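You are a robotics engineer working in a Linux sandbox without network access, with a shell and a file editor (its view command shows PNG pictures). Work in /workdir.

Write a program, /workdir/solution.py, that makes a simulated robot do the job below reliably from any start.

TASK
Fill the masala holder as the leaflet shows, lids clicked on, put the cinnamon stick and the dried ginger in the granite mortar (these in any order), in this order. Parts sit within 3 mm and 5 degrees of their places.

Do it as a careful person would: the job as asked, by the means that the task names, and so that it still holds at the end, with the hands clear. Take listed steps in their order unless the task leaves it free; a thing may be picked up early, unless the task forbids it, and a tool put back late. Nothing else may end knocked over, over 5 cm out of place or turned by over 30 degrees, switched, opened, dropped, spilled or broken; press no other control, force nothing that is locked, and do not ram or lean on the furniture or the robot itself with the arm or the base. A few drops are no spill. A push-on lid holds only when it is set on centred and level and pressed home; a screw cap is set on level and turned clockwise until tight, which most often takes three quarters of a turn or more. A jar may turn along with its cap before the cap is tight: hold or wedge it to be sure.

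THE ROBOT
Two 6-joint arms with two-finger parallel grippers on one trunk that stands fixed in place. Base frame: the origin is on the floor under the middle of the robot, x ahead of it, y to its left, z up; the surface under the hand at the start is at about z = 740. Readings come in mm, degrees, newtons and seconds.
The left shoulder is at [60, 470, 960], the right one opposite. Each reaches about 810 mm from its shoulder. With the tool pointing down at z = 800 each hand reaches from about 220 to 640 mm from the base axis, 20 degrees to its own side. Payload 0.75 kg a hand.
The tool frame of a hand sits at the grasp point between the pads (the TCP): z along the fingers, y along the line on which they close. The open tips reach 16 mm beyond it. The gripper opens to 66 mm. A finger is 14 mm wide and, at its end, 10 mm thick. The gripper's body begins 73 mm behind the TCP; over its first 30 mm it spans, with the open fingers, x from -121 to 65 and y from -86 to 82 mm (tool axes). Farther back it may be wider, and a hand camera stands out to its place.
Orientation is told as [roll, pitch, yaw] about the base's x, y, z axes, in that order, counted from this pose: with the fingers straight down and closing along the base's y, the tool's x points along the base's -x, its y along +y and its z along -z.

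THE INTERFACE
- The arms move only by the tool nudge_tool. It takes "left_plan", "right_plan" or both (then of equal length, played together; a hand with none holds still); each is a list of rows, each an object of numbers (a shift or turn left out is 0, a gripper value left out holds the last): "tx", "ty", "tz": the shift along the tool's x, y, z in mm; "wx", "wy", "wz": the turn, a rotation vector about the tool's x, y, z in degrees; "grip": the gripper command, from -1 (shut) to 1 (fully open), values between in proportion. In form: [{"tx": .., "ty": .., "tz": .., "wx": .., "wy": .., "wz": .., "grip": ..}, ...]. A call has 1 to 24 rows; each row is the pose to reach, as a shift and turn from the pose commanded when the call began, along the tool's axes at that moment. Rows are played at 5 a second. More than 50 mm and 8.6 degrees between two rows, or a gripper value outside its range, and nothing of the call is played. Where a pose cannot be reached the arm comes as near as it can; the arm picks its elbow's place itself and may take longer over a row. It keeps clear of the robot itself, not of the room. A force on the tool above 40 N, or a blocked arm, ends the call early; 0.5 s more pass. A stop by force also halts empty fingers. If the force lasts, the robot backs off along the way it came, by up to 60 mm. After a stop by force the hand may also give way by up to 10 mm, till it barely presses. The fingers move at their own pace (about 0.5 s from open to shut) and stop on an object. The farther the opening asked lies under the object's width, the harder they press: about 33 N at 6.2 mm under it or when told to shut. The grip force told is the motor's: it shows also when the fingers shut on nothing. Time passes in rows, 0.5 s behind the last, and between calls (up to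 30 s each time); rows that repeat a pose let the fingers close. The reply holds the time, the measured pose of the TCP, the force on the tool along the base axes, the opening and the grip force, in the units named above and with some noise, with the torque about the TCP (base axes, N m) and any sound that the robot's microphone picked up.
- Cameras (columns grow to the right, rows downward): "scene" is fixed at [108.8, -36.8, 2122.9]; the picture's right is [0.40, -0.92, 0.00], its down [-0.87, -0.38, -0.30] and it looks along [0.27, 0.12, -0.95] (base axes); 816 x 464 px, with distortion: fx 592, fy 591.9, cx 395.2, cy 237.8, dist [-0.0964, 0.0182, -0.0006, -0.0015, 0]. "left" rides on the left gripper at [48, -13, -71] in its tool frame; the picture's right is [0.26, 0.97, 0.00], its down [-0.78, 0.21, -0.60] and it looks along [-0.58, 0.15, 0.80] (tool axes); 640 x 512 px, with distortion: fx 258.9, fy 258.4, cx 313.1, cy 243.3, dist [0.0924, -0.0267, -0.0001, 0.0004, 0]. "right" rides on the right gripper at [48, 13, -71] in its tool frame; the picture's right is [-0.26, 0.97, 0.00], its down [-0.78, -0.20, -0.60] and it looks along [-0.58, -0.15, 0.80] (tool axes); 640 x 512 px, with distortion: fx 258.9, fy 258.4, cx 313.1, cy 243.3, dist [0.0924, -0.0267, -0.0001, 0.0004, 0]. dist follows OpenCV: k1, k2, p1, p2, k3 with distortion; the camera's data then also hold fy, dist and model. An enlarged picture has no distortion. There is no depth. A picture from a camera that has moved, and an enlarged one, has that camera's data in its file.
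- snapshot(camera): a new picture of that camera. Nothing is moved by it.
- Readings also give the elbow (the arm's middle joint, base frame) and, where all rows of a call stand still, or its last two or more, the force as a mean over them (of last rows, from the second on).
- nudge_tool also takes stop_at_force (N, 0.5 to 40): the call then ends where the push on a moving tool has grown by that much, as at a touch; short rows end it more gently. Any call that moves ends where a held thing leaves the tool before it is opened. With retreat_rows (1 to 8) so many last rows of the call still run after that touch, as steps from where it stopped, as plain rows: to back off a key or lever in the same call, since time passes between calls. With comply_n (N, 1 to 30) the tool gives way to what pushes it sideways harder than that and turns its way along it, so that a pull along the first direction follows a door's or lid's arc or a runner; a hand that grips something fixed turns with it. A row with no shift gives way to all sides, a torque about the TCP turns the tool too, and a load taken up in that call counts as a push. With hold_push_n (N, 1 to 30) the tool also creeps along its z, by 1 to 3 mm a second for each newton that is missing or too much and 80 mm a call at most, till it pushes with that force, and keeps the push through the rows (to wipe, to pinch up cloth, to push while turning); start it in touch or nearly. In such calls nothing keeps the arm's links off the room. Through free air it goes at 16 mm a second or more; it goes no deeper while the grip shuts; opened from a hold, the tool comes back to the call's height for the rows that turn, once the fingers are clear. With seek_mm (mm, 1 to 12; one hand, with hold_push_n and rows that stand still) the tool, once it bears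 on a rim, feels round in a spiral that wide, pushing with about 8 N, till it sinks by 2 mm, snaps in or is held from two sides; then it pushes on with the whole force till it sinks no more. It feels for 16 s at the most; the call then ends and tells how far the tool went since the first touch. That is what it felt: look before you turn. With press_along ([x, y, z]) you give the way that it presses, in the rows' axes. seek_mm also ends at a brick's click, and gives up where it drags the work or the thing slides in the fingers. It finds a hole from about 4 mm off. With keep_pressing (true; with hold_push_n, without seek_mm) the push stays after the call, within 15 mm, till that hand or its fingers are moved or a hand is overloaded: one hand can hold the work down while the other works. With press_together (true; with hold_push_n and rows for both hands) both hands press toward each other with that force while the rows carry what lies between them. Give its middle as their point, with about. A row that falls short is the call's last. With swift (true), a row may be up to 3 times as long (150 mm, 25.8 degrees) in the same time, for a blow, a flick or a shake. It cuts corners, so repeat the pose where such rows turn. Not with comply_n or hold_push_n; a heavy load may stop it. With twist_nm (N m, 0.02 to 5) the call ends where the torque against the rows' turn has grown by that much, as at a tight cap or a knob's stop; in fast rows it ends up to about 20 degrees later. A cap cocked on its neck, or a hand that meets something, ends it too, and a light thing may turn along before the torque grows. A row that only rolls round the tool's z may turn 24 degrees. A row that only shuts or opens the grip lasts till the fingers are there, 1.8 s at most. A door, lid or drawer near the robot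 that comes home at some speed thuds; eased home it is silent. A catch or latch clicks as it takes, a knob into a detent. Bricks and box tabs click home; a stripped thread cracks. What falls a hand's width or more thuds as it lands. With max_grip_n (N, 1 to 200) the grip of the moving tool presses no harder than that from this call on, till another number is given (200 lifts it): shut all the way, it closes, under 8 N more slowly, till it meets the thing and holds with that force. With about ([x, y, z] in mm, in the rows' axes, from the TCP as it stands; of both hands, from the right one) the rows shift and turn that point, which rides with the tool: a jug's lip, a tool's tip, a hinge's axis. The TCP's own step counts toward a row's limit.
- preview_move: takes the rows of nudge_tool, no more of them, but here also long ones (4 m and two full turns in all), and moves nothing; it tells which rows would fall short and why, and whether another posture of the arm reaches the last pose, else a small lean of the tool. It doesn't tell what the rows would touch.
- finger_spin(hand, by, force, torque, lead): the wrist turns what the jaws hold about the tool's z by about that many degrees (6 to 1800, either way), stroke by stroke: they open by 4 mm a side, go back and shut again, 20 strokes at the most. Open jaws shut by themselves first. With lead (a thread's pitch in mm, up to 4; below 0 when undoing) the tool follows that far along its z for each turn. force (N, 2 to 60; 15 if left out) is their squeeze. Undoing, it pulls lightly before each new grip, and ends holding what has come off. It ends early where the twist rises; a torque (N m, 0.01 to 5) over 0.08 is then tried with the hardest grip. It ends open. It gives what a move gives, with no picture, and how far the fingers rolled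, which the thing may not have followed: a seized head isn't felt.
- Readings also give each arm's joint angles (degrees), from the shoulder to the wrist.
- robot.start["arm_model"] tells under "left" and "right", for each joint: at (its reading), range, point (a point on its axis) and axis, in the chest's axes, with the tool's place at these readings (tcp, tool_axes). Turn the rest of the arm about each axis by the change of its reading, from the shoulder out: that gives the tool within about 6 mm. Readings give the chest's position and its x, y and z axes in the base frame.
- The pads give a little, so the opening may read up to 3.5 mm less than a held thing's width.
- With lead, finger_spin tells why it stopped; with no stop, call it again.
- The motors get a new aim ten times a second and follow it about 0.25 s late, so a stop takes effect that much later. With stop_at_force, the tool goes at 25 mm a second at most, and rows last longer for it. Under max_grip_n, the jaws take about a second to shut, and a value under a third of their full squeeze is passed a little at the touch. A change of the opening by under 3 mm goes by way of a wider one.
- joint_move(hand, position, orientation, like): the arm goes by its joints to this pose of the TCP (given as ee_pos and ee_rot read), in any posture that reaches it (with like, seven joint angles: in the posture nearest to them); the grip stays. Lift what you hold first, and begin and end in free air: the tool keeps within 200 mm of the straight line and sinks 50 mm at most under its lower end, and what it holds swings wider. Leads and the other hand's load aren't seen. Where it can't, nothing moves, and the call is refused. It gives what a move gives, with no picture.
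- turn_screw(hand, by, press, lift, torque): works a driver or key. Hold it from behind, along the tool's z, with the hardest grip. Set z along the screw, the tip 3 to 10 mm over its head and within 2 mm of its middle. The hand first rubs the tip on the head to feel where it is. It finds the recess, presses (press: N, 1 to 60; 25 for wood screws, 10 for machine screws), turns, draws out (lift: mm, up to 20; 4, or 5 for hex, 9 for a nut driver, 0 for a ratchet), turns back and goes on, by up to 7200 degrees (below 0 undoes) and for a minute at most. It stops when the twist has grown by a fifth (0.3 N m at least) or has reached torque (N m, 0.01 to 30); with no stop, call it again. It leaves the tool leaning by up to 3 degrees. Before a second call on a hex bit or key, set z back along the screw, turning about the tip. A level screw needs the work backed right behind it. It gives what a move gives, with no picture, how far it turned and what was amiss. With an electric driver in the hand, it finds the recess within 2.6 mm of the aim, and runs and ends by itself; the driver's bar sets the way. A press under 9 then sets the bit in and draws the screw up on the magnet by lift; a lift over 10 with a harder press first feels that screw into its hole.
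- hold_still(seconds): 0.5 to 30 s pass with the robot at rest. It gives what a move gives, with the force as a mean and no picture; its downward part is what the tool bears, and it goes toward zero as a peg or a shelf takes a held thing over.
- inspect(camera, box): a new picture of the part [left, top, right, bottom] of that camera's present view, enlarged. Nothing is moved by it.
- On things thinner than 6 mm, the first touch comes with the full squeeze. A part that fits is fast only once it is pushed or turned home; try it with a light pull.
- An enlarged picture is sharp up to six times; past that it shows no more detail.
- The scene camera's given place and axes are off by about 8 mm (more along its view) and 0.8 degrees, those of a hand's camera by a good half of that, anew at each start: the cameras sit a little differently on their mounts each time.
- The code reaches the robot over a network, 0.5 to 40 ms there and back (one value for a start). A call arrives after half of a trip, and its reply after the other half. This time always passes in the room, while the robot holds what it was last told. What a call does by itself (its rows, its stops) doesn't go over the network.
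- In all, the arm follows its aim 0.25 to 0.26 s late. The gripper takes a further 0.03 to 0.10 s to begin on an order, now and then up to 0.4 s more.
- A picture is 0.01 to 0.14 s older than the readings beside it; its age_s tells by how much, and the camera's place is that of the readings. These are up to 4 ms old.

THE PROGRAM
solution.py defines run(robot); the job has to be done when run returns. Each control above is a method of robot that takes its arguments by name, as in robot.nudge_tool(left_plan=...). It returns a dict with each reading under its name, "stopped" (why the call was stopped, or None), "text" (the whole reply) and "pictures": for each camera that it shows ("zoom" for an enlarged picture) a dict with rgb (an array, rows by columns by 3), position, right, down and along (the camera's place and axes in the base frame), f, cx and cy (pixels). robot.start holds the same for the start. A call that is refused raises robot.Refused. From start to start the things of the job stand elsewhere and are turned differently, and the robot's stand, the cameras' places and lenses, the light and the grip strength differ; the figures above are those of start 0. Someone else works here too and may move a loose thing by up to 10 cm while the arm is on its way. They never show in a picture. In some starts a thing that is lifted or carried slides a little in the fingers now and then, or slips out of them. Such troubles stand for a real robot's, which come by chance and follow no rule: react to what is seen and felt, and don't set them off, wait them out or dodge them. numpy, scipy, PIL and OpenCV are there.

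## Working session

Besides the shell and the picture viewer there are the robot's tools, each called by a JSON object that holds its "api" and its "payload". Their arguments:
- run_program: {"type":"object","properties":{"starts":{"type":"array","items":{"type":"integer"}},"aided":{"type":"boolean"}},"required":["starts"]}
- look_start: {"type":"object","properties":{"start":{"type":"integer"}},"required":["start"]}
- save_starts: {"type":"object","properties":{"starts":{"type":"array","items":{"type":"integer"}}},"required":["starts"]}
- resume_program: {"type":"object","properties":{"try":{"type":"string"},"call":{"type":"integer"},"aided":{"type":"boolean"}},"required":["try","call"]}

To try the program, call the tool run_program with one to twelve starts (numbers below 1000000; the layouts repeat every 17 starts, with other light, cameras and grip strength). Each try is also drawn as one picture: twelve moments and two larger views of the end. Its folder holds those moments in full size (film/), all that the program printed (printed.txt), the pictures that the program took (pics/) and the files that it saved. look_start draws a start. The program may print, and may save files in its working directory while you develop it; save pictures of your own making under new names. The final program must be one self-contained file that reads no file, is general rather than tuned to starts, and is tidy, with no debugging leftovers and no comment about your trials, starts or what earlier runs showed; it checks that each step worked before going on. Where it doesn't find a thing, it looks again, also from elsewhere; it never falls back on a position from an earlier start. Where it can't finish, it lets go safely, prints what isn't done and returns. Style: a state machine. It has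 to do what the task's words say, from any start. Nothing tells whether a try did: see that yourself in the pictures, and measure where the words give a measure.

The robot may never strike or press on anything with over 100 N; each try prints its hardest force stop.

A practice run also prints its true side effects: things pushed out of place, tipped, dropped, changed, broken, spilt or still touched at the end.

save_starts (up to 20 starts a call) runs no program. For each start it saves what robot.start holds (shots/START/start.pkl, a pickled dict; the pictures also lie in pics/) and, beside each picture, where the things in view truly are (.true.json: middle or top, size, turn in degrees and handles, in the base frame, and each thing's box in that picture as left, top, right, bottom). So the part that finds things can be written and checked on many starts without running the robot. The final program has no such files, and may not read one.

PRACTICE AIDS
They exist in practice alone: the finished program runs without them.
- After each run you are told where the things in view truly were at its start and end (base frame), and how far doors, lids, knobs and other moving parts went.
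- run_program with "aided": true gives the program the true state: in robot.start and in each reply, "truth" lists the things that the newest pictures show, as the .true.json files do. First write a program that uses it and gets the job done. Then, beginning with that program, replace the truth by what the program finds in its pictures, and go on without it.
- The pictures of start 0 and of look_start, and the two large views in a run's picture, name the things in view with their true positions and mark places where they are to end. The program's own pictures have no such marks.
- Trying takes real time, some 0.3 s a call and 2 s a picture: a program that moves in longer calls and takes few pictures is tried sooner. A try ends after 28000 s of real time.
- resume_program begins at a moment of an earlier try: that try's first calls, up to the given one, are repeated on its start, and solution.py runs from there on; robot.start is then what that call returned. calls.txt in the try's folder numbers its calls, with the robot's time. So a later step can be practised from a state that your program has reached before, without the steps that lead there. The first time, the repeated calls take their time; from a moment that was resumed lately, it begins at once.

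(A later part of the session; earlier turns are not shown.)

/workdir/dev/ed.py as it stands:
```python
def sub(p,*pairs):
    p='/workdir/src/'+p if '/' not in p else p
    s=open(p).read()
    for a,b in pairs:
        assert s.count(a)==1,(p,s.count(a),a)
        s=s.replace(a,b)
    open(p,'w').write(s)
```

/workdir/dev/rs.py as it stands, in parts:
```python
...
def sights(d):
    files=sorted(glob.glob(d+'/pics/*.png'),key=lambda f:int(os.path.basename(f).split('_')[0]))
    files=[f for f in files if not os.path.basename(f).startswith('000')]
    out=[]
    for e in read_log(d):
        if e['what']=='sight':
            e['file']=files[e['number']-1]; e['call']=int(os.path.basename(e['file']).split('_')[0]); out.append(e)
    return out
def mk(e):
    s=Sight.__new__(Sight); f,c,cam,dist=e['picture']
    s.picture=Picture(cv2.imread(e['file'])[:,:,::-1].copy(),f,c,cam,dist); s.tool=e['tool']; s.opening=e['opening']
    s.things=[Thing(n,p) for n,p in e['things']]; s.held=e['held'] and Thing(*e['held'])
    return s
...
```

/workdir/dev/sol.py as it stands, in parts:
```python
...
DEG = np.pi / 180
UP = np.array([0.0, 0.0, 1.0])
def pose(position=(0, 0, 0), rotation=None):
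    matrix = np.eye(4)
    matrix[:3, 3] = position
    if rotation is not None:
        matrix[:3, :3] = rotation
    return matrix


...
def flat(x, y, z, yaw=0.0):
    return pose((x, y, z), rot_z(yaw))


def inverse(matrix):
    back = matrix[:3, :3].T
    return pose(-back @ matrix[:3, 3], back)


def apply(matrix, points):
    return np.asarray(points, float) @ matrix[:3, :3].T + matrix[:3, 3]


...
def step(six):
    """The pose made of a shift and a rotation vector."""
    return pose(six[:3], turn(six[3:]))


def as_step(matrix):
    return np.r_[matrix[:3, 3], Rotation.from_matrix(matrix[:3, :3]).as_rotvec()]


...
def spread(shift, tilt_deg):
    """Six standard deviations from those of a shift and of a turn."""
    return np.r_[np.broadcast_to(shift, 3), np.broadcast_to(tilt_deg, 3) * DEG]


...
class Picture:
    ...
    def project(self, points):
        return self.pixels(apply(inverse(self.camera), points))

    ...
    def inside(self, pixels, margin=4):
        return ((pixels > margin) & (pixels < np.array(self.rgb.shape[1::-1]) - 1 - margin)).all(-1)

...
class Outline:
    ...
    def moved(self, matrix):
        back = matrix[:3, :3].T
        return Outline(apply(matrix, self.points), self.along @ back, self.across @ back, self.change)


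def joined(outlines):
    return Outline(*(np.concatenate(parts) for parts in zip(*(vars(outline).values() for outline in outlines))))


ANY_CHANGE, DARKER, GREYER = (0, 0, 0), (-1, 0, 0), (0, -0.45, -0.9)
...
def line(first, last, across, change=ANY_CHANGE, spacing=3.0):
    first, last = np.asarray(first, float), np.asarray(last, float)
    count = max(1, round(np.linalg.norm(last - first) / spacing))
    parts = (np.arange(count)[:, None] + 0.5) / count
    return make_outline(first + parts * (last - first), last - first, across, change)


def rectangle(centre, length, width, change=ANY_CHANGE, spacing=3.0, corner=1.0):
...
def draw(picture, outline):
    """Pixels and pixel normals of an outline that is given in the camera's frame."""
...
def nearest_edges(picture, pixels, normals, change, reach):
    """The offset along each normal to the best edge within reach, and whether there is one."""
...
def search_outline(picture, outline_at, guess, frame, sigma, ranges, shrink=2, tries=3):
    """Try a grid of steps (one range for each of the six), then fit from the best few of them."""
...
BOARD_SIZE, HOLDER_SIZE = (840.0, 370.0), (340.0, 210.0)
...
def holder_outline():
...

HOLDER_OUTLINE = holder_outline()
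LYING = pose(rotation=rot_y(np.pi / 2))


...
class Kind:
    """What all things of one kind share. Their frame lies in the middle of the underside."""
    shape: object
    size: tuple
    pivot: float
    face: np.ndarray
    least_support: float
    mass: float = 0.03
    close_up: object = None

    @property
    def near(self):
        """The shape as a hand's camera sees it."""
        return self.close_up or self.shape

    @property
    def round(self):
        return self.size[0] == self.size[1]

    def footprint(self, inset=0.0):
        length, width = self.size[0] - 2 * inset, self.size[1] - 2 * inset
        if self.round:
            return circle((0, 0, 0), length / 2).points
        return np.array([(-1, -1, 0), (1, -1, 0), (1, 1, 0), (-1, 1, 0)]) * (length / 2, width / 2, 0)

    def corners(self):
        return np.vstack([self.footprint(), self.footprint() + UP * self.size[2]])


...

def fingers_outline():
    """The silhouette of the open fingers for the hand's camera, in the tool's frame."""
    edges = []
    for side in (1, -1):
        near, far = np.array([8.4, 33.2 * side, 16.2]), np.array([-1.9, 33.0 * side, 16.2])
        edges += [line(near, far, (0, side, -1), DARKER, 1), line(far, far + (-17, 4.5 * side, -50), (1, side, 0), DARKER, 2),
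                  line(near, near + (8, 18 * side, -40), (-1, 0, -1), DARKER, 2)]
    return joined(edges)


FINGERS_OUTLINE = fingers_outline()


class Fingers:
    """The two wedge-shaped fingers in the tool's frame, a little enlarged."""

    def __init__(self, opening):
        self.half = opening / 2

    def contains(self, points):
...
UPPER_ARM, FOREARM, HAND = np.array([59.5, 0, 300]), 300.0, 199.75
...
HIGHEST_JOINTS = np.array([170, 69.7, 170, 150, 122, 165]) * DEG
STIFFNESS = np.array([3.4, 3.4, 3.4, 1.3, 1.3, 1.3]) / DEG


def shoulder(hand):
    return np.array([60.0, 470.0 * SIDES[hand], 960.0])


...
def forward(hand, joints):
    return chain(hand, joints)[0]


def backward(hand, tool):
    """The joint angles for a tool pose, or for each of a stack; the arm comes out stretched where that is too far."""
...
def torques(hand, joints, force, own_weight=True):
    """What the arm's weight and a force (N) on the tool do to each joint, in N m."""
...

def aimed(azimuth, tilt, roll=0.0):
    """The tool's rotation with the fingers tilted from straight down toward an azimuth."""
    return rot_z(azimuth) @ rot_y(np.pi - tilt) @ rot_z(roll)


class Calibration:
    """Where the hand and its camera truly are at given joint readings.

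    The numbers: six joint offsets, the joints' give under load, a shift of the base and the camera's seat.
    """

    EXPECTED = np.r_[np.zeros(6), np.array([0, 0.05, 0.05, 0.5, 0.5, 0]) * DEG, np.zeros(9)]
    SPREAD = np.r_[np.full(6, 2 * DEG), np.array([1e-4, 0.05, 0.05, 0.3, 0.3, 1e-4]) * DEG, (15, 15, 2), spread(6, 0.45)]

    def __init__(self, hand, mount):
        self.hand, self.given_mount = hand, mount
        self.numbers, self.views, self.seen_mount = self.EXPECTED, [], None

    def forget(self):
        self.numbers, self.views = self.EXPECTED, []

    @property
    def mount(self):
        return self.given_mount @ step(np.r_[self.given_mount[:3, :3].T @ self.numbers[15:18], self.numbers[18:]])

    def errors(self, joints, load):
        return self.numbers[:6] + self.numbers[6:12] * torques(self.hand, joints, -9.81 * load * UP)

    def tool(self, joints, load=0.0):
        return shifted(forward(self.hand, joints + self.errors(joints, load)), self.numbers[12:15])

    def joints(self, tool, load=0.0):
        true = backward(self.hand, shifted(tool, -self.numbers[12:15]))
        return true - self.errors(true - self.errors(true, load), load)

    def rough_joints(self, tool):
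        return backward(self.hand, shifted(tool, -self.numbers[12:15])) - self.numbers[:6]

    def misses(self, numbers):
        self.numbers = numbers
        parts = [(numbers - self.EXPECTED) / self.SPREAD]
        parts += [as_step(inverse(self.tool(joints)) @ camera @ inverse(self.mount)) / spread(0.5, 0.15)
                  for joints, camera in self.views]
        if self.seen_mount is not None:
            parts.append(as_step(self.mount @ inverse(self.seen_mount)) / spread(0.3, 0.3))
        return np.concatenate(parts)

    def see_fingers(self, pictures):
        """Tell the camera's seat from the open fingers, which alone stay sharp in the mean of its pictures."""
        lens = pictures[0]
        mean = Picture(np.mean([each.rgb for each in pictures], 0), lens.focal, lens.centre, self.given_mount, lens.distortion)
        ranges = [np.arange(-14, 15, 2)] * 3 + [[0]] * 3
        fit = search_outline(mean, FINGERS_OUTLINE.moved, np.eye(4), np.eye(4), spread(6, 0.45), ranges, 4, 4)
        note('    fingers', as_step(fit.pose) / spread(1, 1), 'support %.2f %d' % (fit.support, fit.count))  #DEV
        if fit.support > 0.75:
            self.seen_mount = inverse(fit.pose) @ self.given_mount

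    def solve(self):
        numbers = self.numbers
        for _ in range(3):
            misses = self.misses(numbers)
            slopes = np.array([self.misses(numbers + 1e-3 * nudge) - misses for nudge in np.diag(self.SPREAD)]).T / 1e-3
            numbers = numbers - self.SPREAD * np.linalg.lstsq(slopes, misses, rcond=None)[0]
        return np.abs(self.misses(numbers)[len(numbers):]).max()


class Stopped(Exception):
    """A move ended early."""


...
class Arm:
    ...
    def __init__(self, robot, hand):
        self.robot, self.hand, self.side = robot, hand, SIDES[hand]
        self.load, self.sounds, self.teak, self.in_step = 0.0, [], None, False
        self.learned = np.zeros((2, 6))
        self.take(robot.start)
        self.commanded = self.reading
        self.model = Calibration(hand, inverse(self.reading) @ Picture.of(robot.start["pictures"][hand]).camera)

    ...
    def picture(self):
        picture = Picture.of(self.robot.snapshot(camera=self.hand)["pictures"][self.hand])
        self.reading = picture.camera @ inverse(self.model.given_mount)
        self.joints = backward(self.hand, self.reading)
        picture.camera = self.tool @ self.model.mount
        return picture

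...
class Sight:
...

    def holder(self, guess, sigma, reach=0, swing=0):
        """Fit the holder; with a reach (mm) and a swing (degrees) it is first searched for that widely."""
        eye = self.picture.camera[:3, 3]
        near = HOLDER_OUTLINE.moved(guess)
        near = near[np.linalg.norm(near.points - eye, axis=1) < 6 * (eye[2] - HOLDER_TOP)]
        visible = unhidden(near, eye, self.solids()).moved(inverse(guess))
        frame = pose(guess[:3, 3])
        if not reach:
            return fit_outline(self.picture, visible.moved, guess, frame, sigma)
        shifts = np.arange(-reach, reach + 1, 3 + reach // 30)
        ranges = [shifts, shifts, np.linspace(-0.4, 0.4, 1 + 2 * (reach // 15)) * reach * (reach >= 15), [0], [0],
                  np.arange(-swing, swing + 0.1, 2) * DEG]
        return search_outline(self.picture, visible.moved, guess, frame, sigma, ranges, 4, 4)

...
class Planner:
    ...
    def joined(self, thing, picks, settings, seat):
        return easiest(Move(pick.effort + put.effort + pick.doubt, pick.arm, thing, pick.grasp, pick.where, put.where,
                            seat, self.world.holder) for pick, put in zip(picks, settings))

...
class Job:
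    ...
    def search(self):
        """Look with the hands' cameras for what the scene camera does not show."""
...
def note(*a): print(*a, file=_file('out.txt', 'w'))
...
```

View /tmp/m.png

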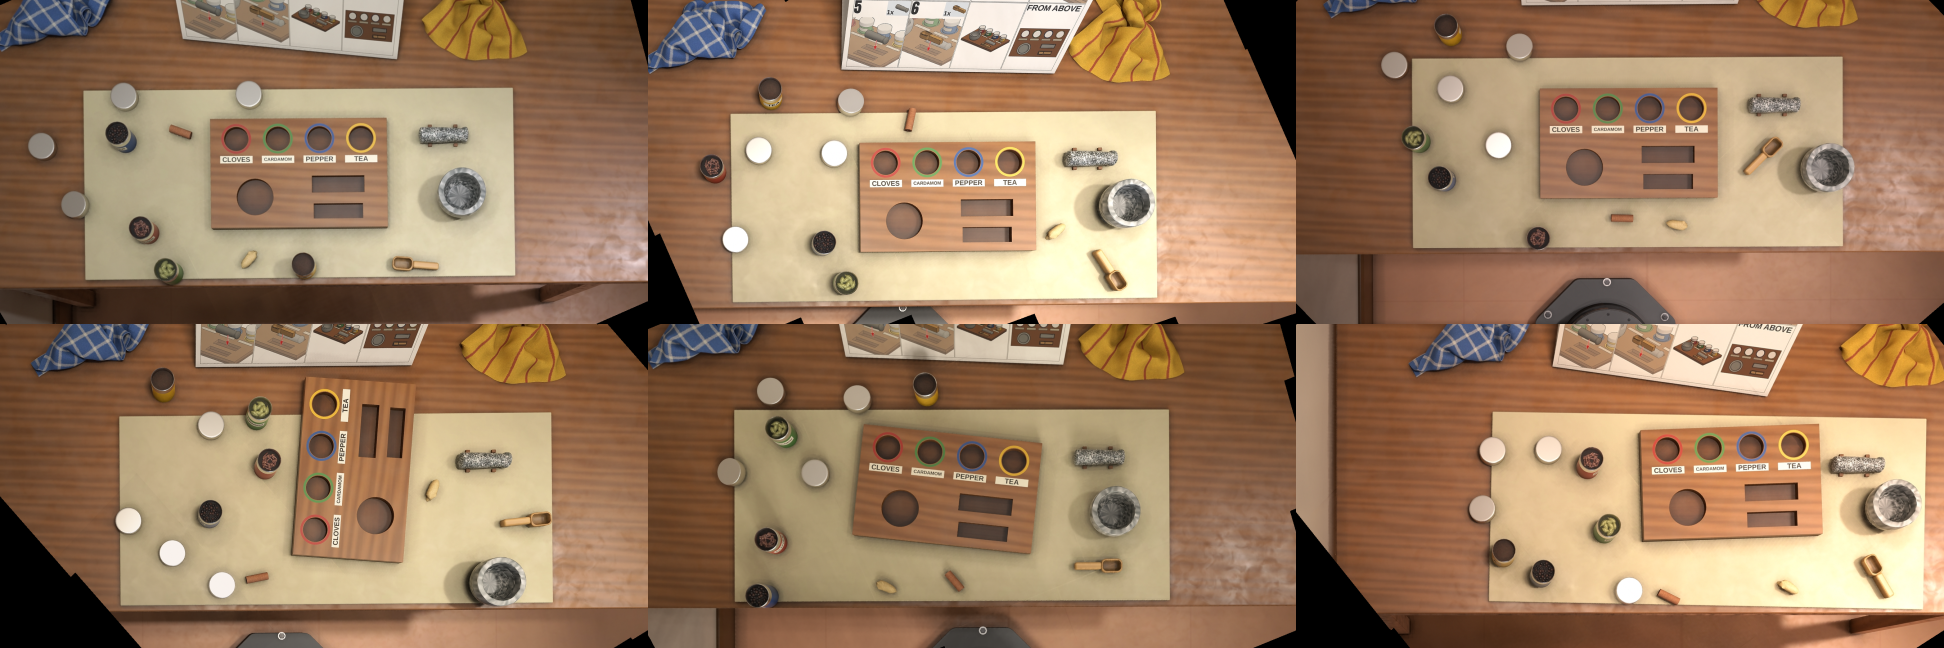

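```bash
cd /workdir
cat > /tmp/e2.py <<'EOF'
from ed import sub
s=open('src/40_arm.py').read()
a=s.index('class Calibration:'); b=s.index('class Stopped(')
s=s[:a]+'''class Calibration:
    """Where the hand and its camera truly are at given joint readings.

    The numbers: six joint offsets, the joints' give under load, a step of the base and one of the camera's seat.
    They are fitted to views (joint angles with the camera's true pose) and to where the camera sees the fingertips.
    """

    EXPECTED = np.r_[np.zeros(6), np.array([0, 0.05, 0.05, 0.5, 0.5, 0]) * DEG, np.zeros(12)]
    SPREAD = np.r_[np.full(6, 2 * DEG), np.array([1e-4, 0.05, 0.05, 0.3, 0.3, 1e-4]) * DEG,
                   spread((15, 15, 3), (0.25, 0.25, 1e-4)), spread(6, 0.45)]

    def __init__(self, hand, mount):
        self.hand, self.given_mount, self.fingertips = hand, mount, None
        self.forget()

    def forget(self):
        self.views = []
        self.adopt(self.EXPECTED)

    def adopt(self, numbers):
        self.numbers = numbers
        self.base = pose(shoulder(self.hand)) @ step(numbers[12:18]) @ pose(-shoulder(self.hand))
        self.from_base = inverse(self.base)
        self.mount = self.given_mount @ step(numbers[18:])

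    def errors(self, joints, load):
        return self.numbers[:6] + self.numbers[6:12] * torques(self.hand, joints, -9.81 * load * UP)

    def tool(self, joints, load=0.0):
        return self.base @ forward(self.hand, joints + self.errors(joints, load))

    def joints(self, tool, load=0.0):
        true = backward(self.hand, self.from_base @ tool)
        return true - self.errors(true - self.errors(true, load), load)

    def rough_joints(self, tool):
        return backward(self.hand, self.from_base @ tool) - self.numbers[:6]

    def misses(self, numbers):
        self.adopt(numbers)
        parts = [(numbers - self.EXPECTED) / self.SPREAD]
        parts += [as_step(inverse(self.tool(joints)) @ camera @ inverse(self.mount)) / spread(0.6, 0.17)
                  for joints, camera in self.views]
        if self.fingertips is not None:
            parts.append((apply(self.mount, self.fingertips) - FINGERTIPS) / 0.3)
        return np.concatenate(parts)

    def solve(self):
        """Fit the numbers; gives the worst miss as a multiple of the usual one."""
        numbers = self.numbers
        for _ in range(3):
            misses = self.misses(numbers)
            slopes = np.array([self.misses(numbers + 1e-3 * nudge) - misses for nudge in np.diag(self.SPREAD)]).T / 1e-3
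            numbers = numbers - self.SPREAD * np.linalg.lstsq(slopes, misses, rcond=None)[0]
        return np.abs(self.misses(numbers)[len(numbers):]).max()


'''+s[b:]
open('src/40_arm.py','w').write(s)
sub('40_arm.py',
('''def aimed(''','''def overloaded(joints, mass):
    """Whether the shoulder is too weak to lift a thing of this mass (kg) here; it can still hold and lower it."""
    _, lean, bend, roll, wrist, _ = joints.T
    weight, slope = 1.25 * 9.81 * mass, lean + bend
    upper = UPPER_ARM[0] * np.cos(lean) + UPPER_ARM[2] * np.sin(lean)
    hand = np.sin(slope) * np.cos(wrist) + np.cos(slope) * np.sin(wrist) * np.cos(roll)
    torque = upper * (25 + weight) + FOREARM * np.sin(slope) * (13.7 + weight) + HAND * hand * (3.5 + weight)
    return torque / 1000 > SHOULDER_TORQUE


def aimed('''),
('''STIFFNESS = np.array([3.4, 3.4, 3.4, 1.3, 1.3, 1.3]) / DEG
''','''STIFFNESS = np.array([3.4, 3.4, 3.4, 1.3, 1.3, 1.3]) / DEG
SHOULDER_TORQUE = 13.0
'''),
('''        self.learned = np.zeros((2, 6))
''','''        self.learned, self.mishaps = np.zeros((2, 6)), []
'''),
('''    @property
    def command(self):''','''    @property
    def pinned(self):
        return overloaded(self.joints, self.load)

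    @property
    def command(self):'''))
sub('20_things.py',
('''def fingers_outline():
    """The silhouette of the open fingers for the hand's camera, in the tool's frame."""
    edges = []
    for side in (1, -1):
        near, far = np.array([8.4, 33.2 * side, 16.2]), np.array([-1.9, 33.0 * side, 16.2])
        edges += [line(near, far, (0, side, -1), DARKER, 1), line(far, far + (-17, 4.5 * side, -50), (1, side, 0), DARKER, 2),
                  line(near, near + (8, 18 * side, -40), (-1, 0, -1), DARKER, 2)]
    return joined(edges)


FINGERS_OUTLINE = fingers_outline()


class Fingers:
    """The two wedge-shaped fingers in the tool's frame, a little enlarged."""

    def __init__(self, opening):
        self.half = opening / 2
''','''FINGERTIPS = np.array([0.0, 0.0, 16.0])


class Fingers:
    """The two wedge-shaped fingers in the tool's frame: their dark silhouette, and their bulk a little enlarged."""

    def __init__(self, opening):
        self.half = opening / 2

    def outline(self):
        edges = []
        for side in (1, -1):
            near, far = np.array([(8.4, (self.half + 0.2) * side, 16.2), (-1.9, self.half * side, 16.2)])
            edges += [line(near, far, (0, side, -1), DARKER, 1),
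                      line(far, far + (-17, 4.5 * side, -50), (1, side, 0), DARKER, 2),
                      line(near, near + (8, 18 * side, -40), (-1, 0, -1), DARKER, 2)]
        return joined(edges)
'''),
('''HOLDER_OUTLINE = holder_outline()
''','''HOLDER_OUTLINE = holder_outline()
HOLDER_EDGE = rectangle(np.zeros(3), *HOLDER_SIZE, (-0.5, 1, 0.2), 6, 4)
'''))
sub('45_sight.py',
('''        near = HOLDER_OUTLINE.moved(guess)
''','''        edge = HOLDER_EDGE.moved(guess)
        near = HOLDER_OUTLINE.moved(guess) + edge[((eye - edge.points) * edge.across).sum(1) > 10]
'''),
('''    def holder(self, guess''','''    def fingertips(self):
        """The point between the fingertips in the camera's frame, or None."""
        ranges = [np.arange(-14, 15, 2)] * 3 + [[0]] * 3
        fit = search_outline(self.picture, Fingers(self.opening).outline().moved, self.tool, self.tool, spread(6, 0.45),
                             ranges, 4, 4)
        note('    fingers', as_step(inverse(self.tool) @ fit.pose) / spread(1, 1), 'support %.2f %d' % (fit.support, fit.count))  #DEV
        return apply(inverse(self.picture.camera) @ fit.pose, FINGERTIPS) if fit.support > 0.75 else None

    def holder(self, guess'''))
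EOF
./py /tmp/e2.py; cat > /tmp/h.py <<'EOF'
import re
from rs import *
import sol
# measure the outer edge of the holder against the inner marks in calibration views
R=[]
for d in sorted(glob.glob('runs/017_start*')):
    m=re.search(r'holder \[ *([-\d.]+) +([-\d.]+) *\] ([-\d.]+)',open(d+'/out.txt').read()); H=flat(float(m[1]),float(m[2]),766,float(m[3])*DEG)
    for k,e in enumerate(sights(d)[:14]):
        if k in (0,7): continue
        s=mk(e); E=sol.HOLDER_EDGE; sol.HOLDER_EDGE=E[:0]
        f=s.holder(H,spread(15,3),9,2); f=s.holder(f.pose,spread(15,3)); sol.HOLDER_EDGE=E
        eye=s.picture.camera[:3,3]; ed=E.moved(f.pose); inside=((eye-ed.points)*ed.across).sum(1); ok=inside>10
        ed=ed[ok]; inside=inside[ok]; seen=ed.moved(inverse(s.picture.camera)); px,n=draw(s.picture,seen); ok=s.picture.inside(px,8)&(seen.points[:,2]>15)
        if ok.sum()<2: continue
        off,con=nearest_edges(s.picture,px[ok],n[ok],seen.change[ok],4)
        per=((s.picture.project(ed.points+0.1*ed.across)-px)*n).sum(1)[ok]/0.1
        side=np.round(np.arctan2(*(ed.across@f.pose[:3,:3])[:,1::-1].T)/np.pi*2)[ok]%4
        R+=list(zip(off/per,con,side,inside[ok]/(eye[2]-766),per))
R=np.array(R); print(len(R),'contrast',np.percentile(R[:,1],[10,25,50,75]).round(2))
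G=R[(R[:,1]>0.08)&(R[:,4]>0.6)]
for sd in range(4):
    for lo,hi in ((0,.5),(.5,1),(1,3)):
        g=G[(G[:,2]==sd)&(G[:,3]>lo)&(G[:,3]<hi)]
        if len(g)>10: print(sd,lo,len(g),np.percentile(g[:,0],[16,50,84]).round(2))
EOF
./py /tmp/h.py
```

```text
11635 contrast [0.01 0.11 0.4  0.46]
0 0 81 [-0.31 -0.05  0.08]
0 0.5 428 [-0.84 -0.15  0.42]
0 1 96 [-0.05  0.31  1.03]
1 0 797 [-0.05  0.12  0.33]
1 0.5 581 [-0.02  0.13  0.28]
1 1 150 [-0.27  0.01  0.24]
2 0 132 [0.06 0.32 0.65]
2 0.5 459 [0.11 0.75 1.44]
2 1 85 [-0.15  0.79  1.55]
3 0 275 [-0.06  0.28  0.71]
3 0.5 787 [0.61 1.08 1.53]
3 1 570 [1.28 1.69 2.19]
```

```bash
cd /workdir && wc -l src/*.py && ls dev
```

```text
   107 src/00_geometry.py
   244 src/10_picture.py
   258 src/20_things.py
   325 src/30_survey.py
   299 src/40_arm.py
    99 src/45_sight.py
   437 src/50_plan.py
   456 src/60_job.py
  2225 total
build.py
data.py
devtools.py
devtools_free.py
e_fine.py
ed.py
exp_base.py
fingerfit.py
fingers_outline.txt
g.py
o.sh
plot.py
rs.py
sh.py
sol.py
surv.py
t_cal.py
t_plan.py
t_survey.py
tops.py
tr.py
u.py
vis0.py
x_lift.py
```

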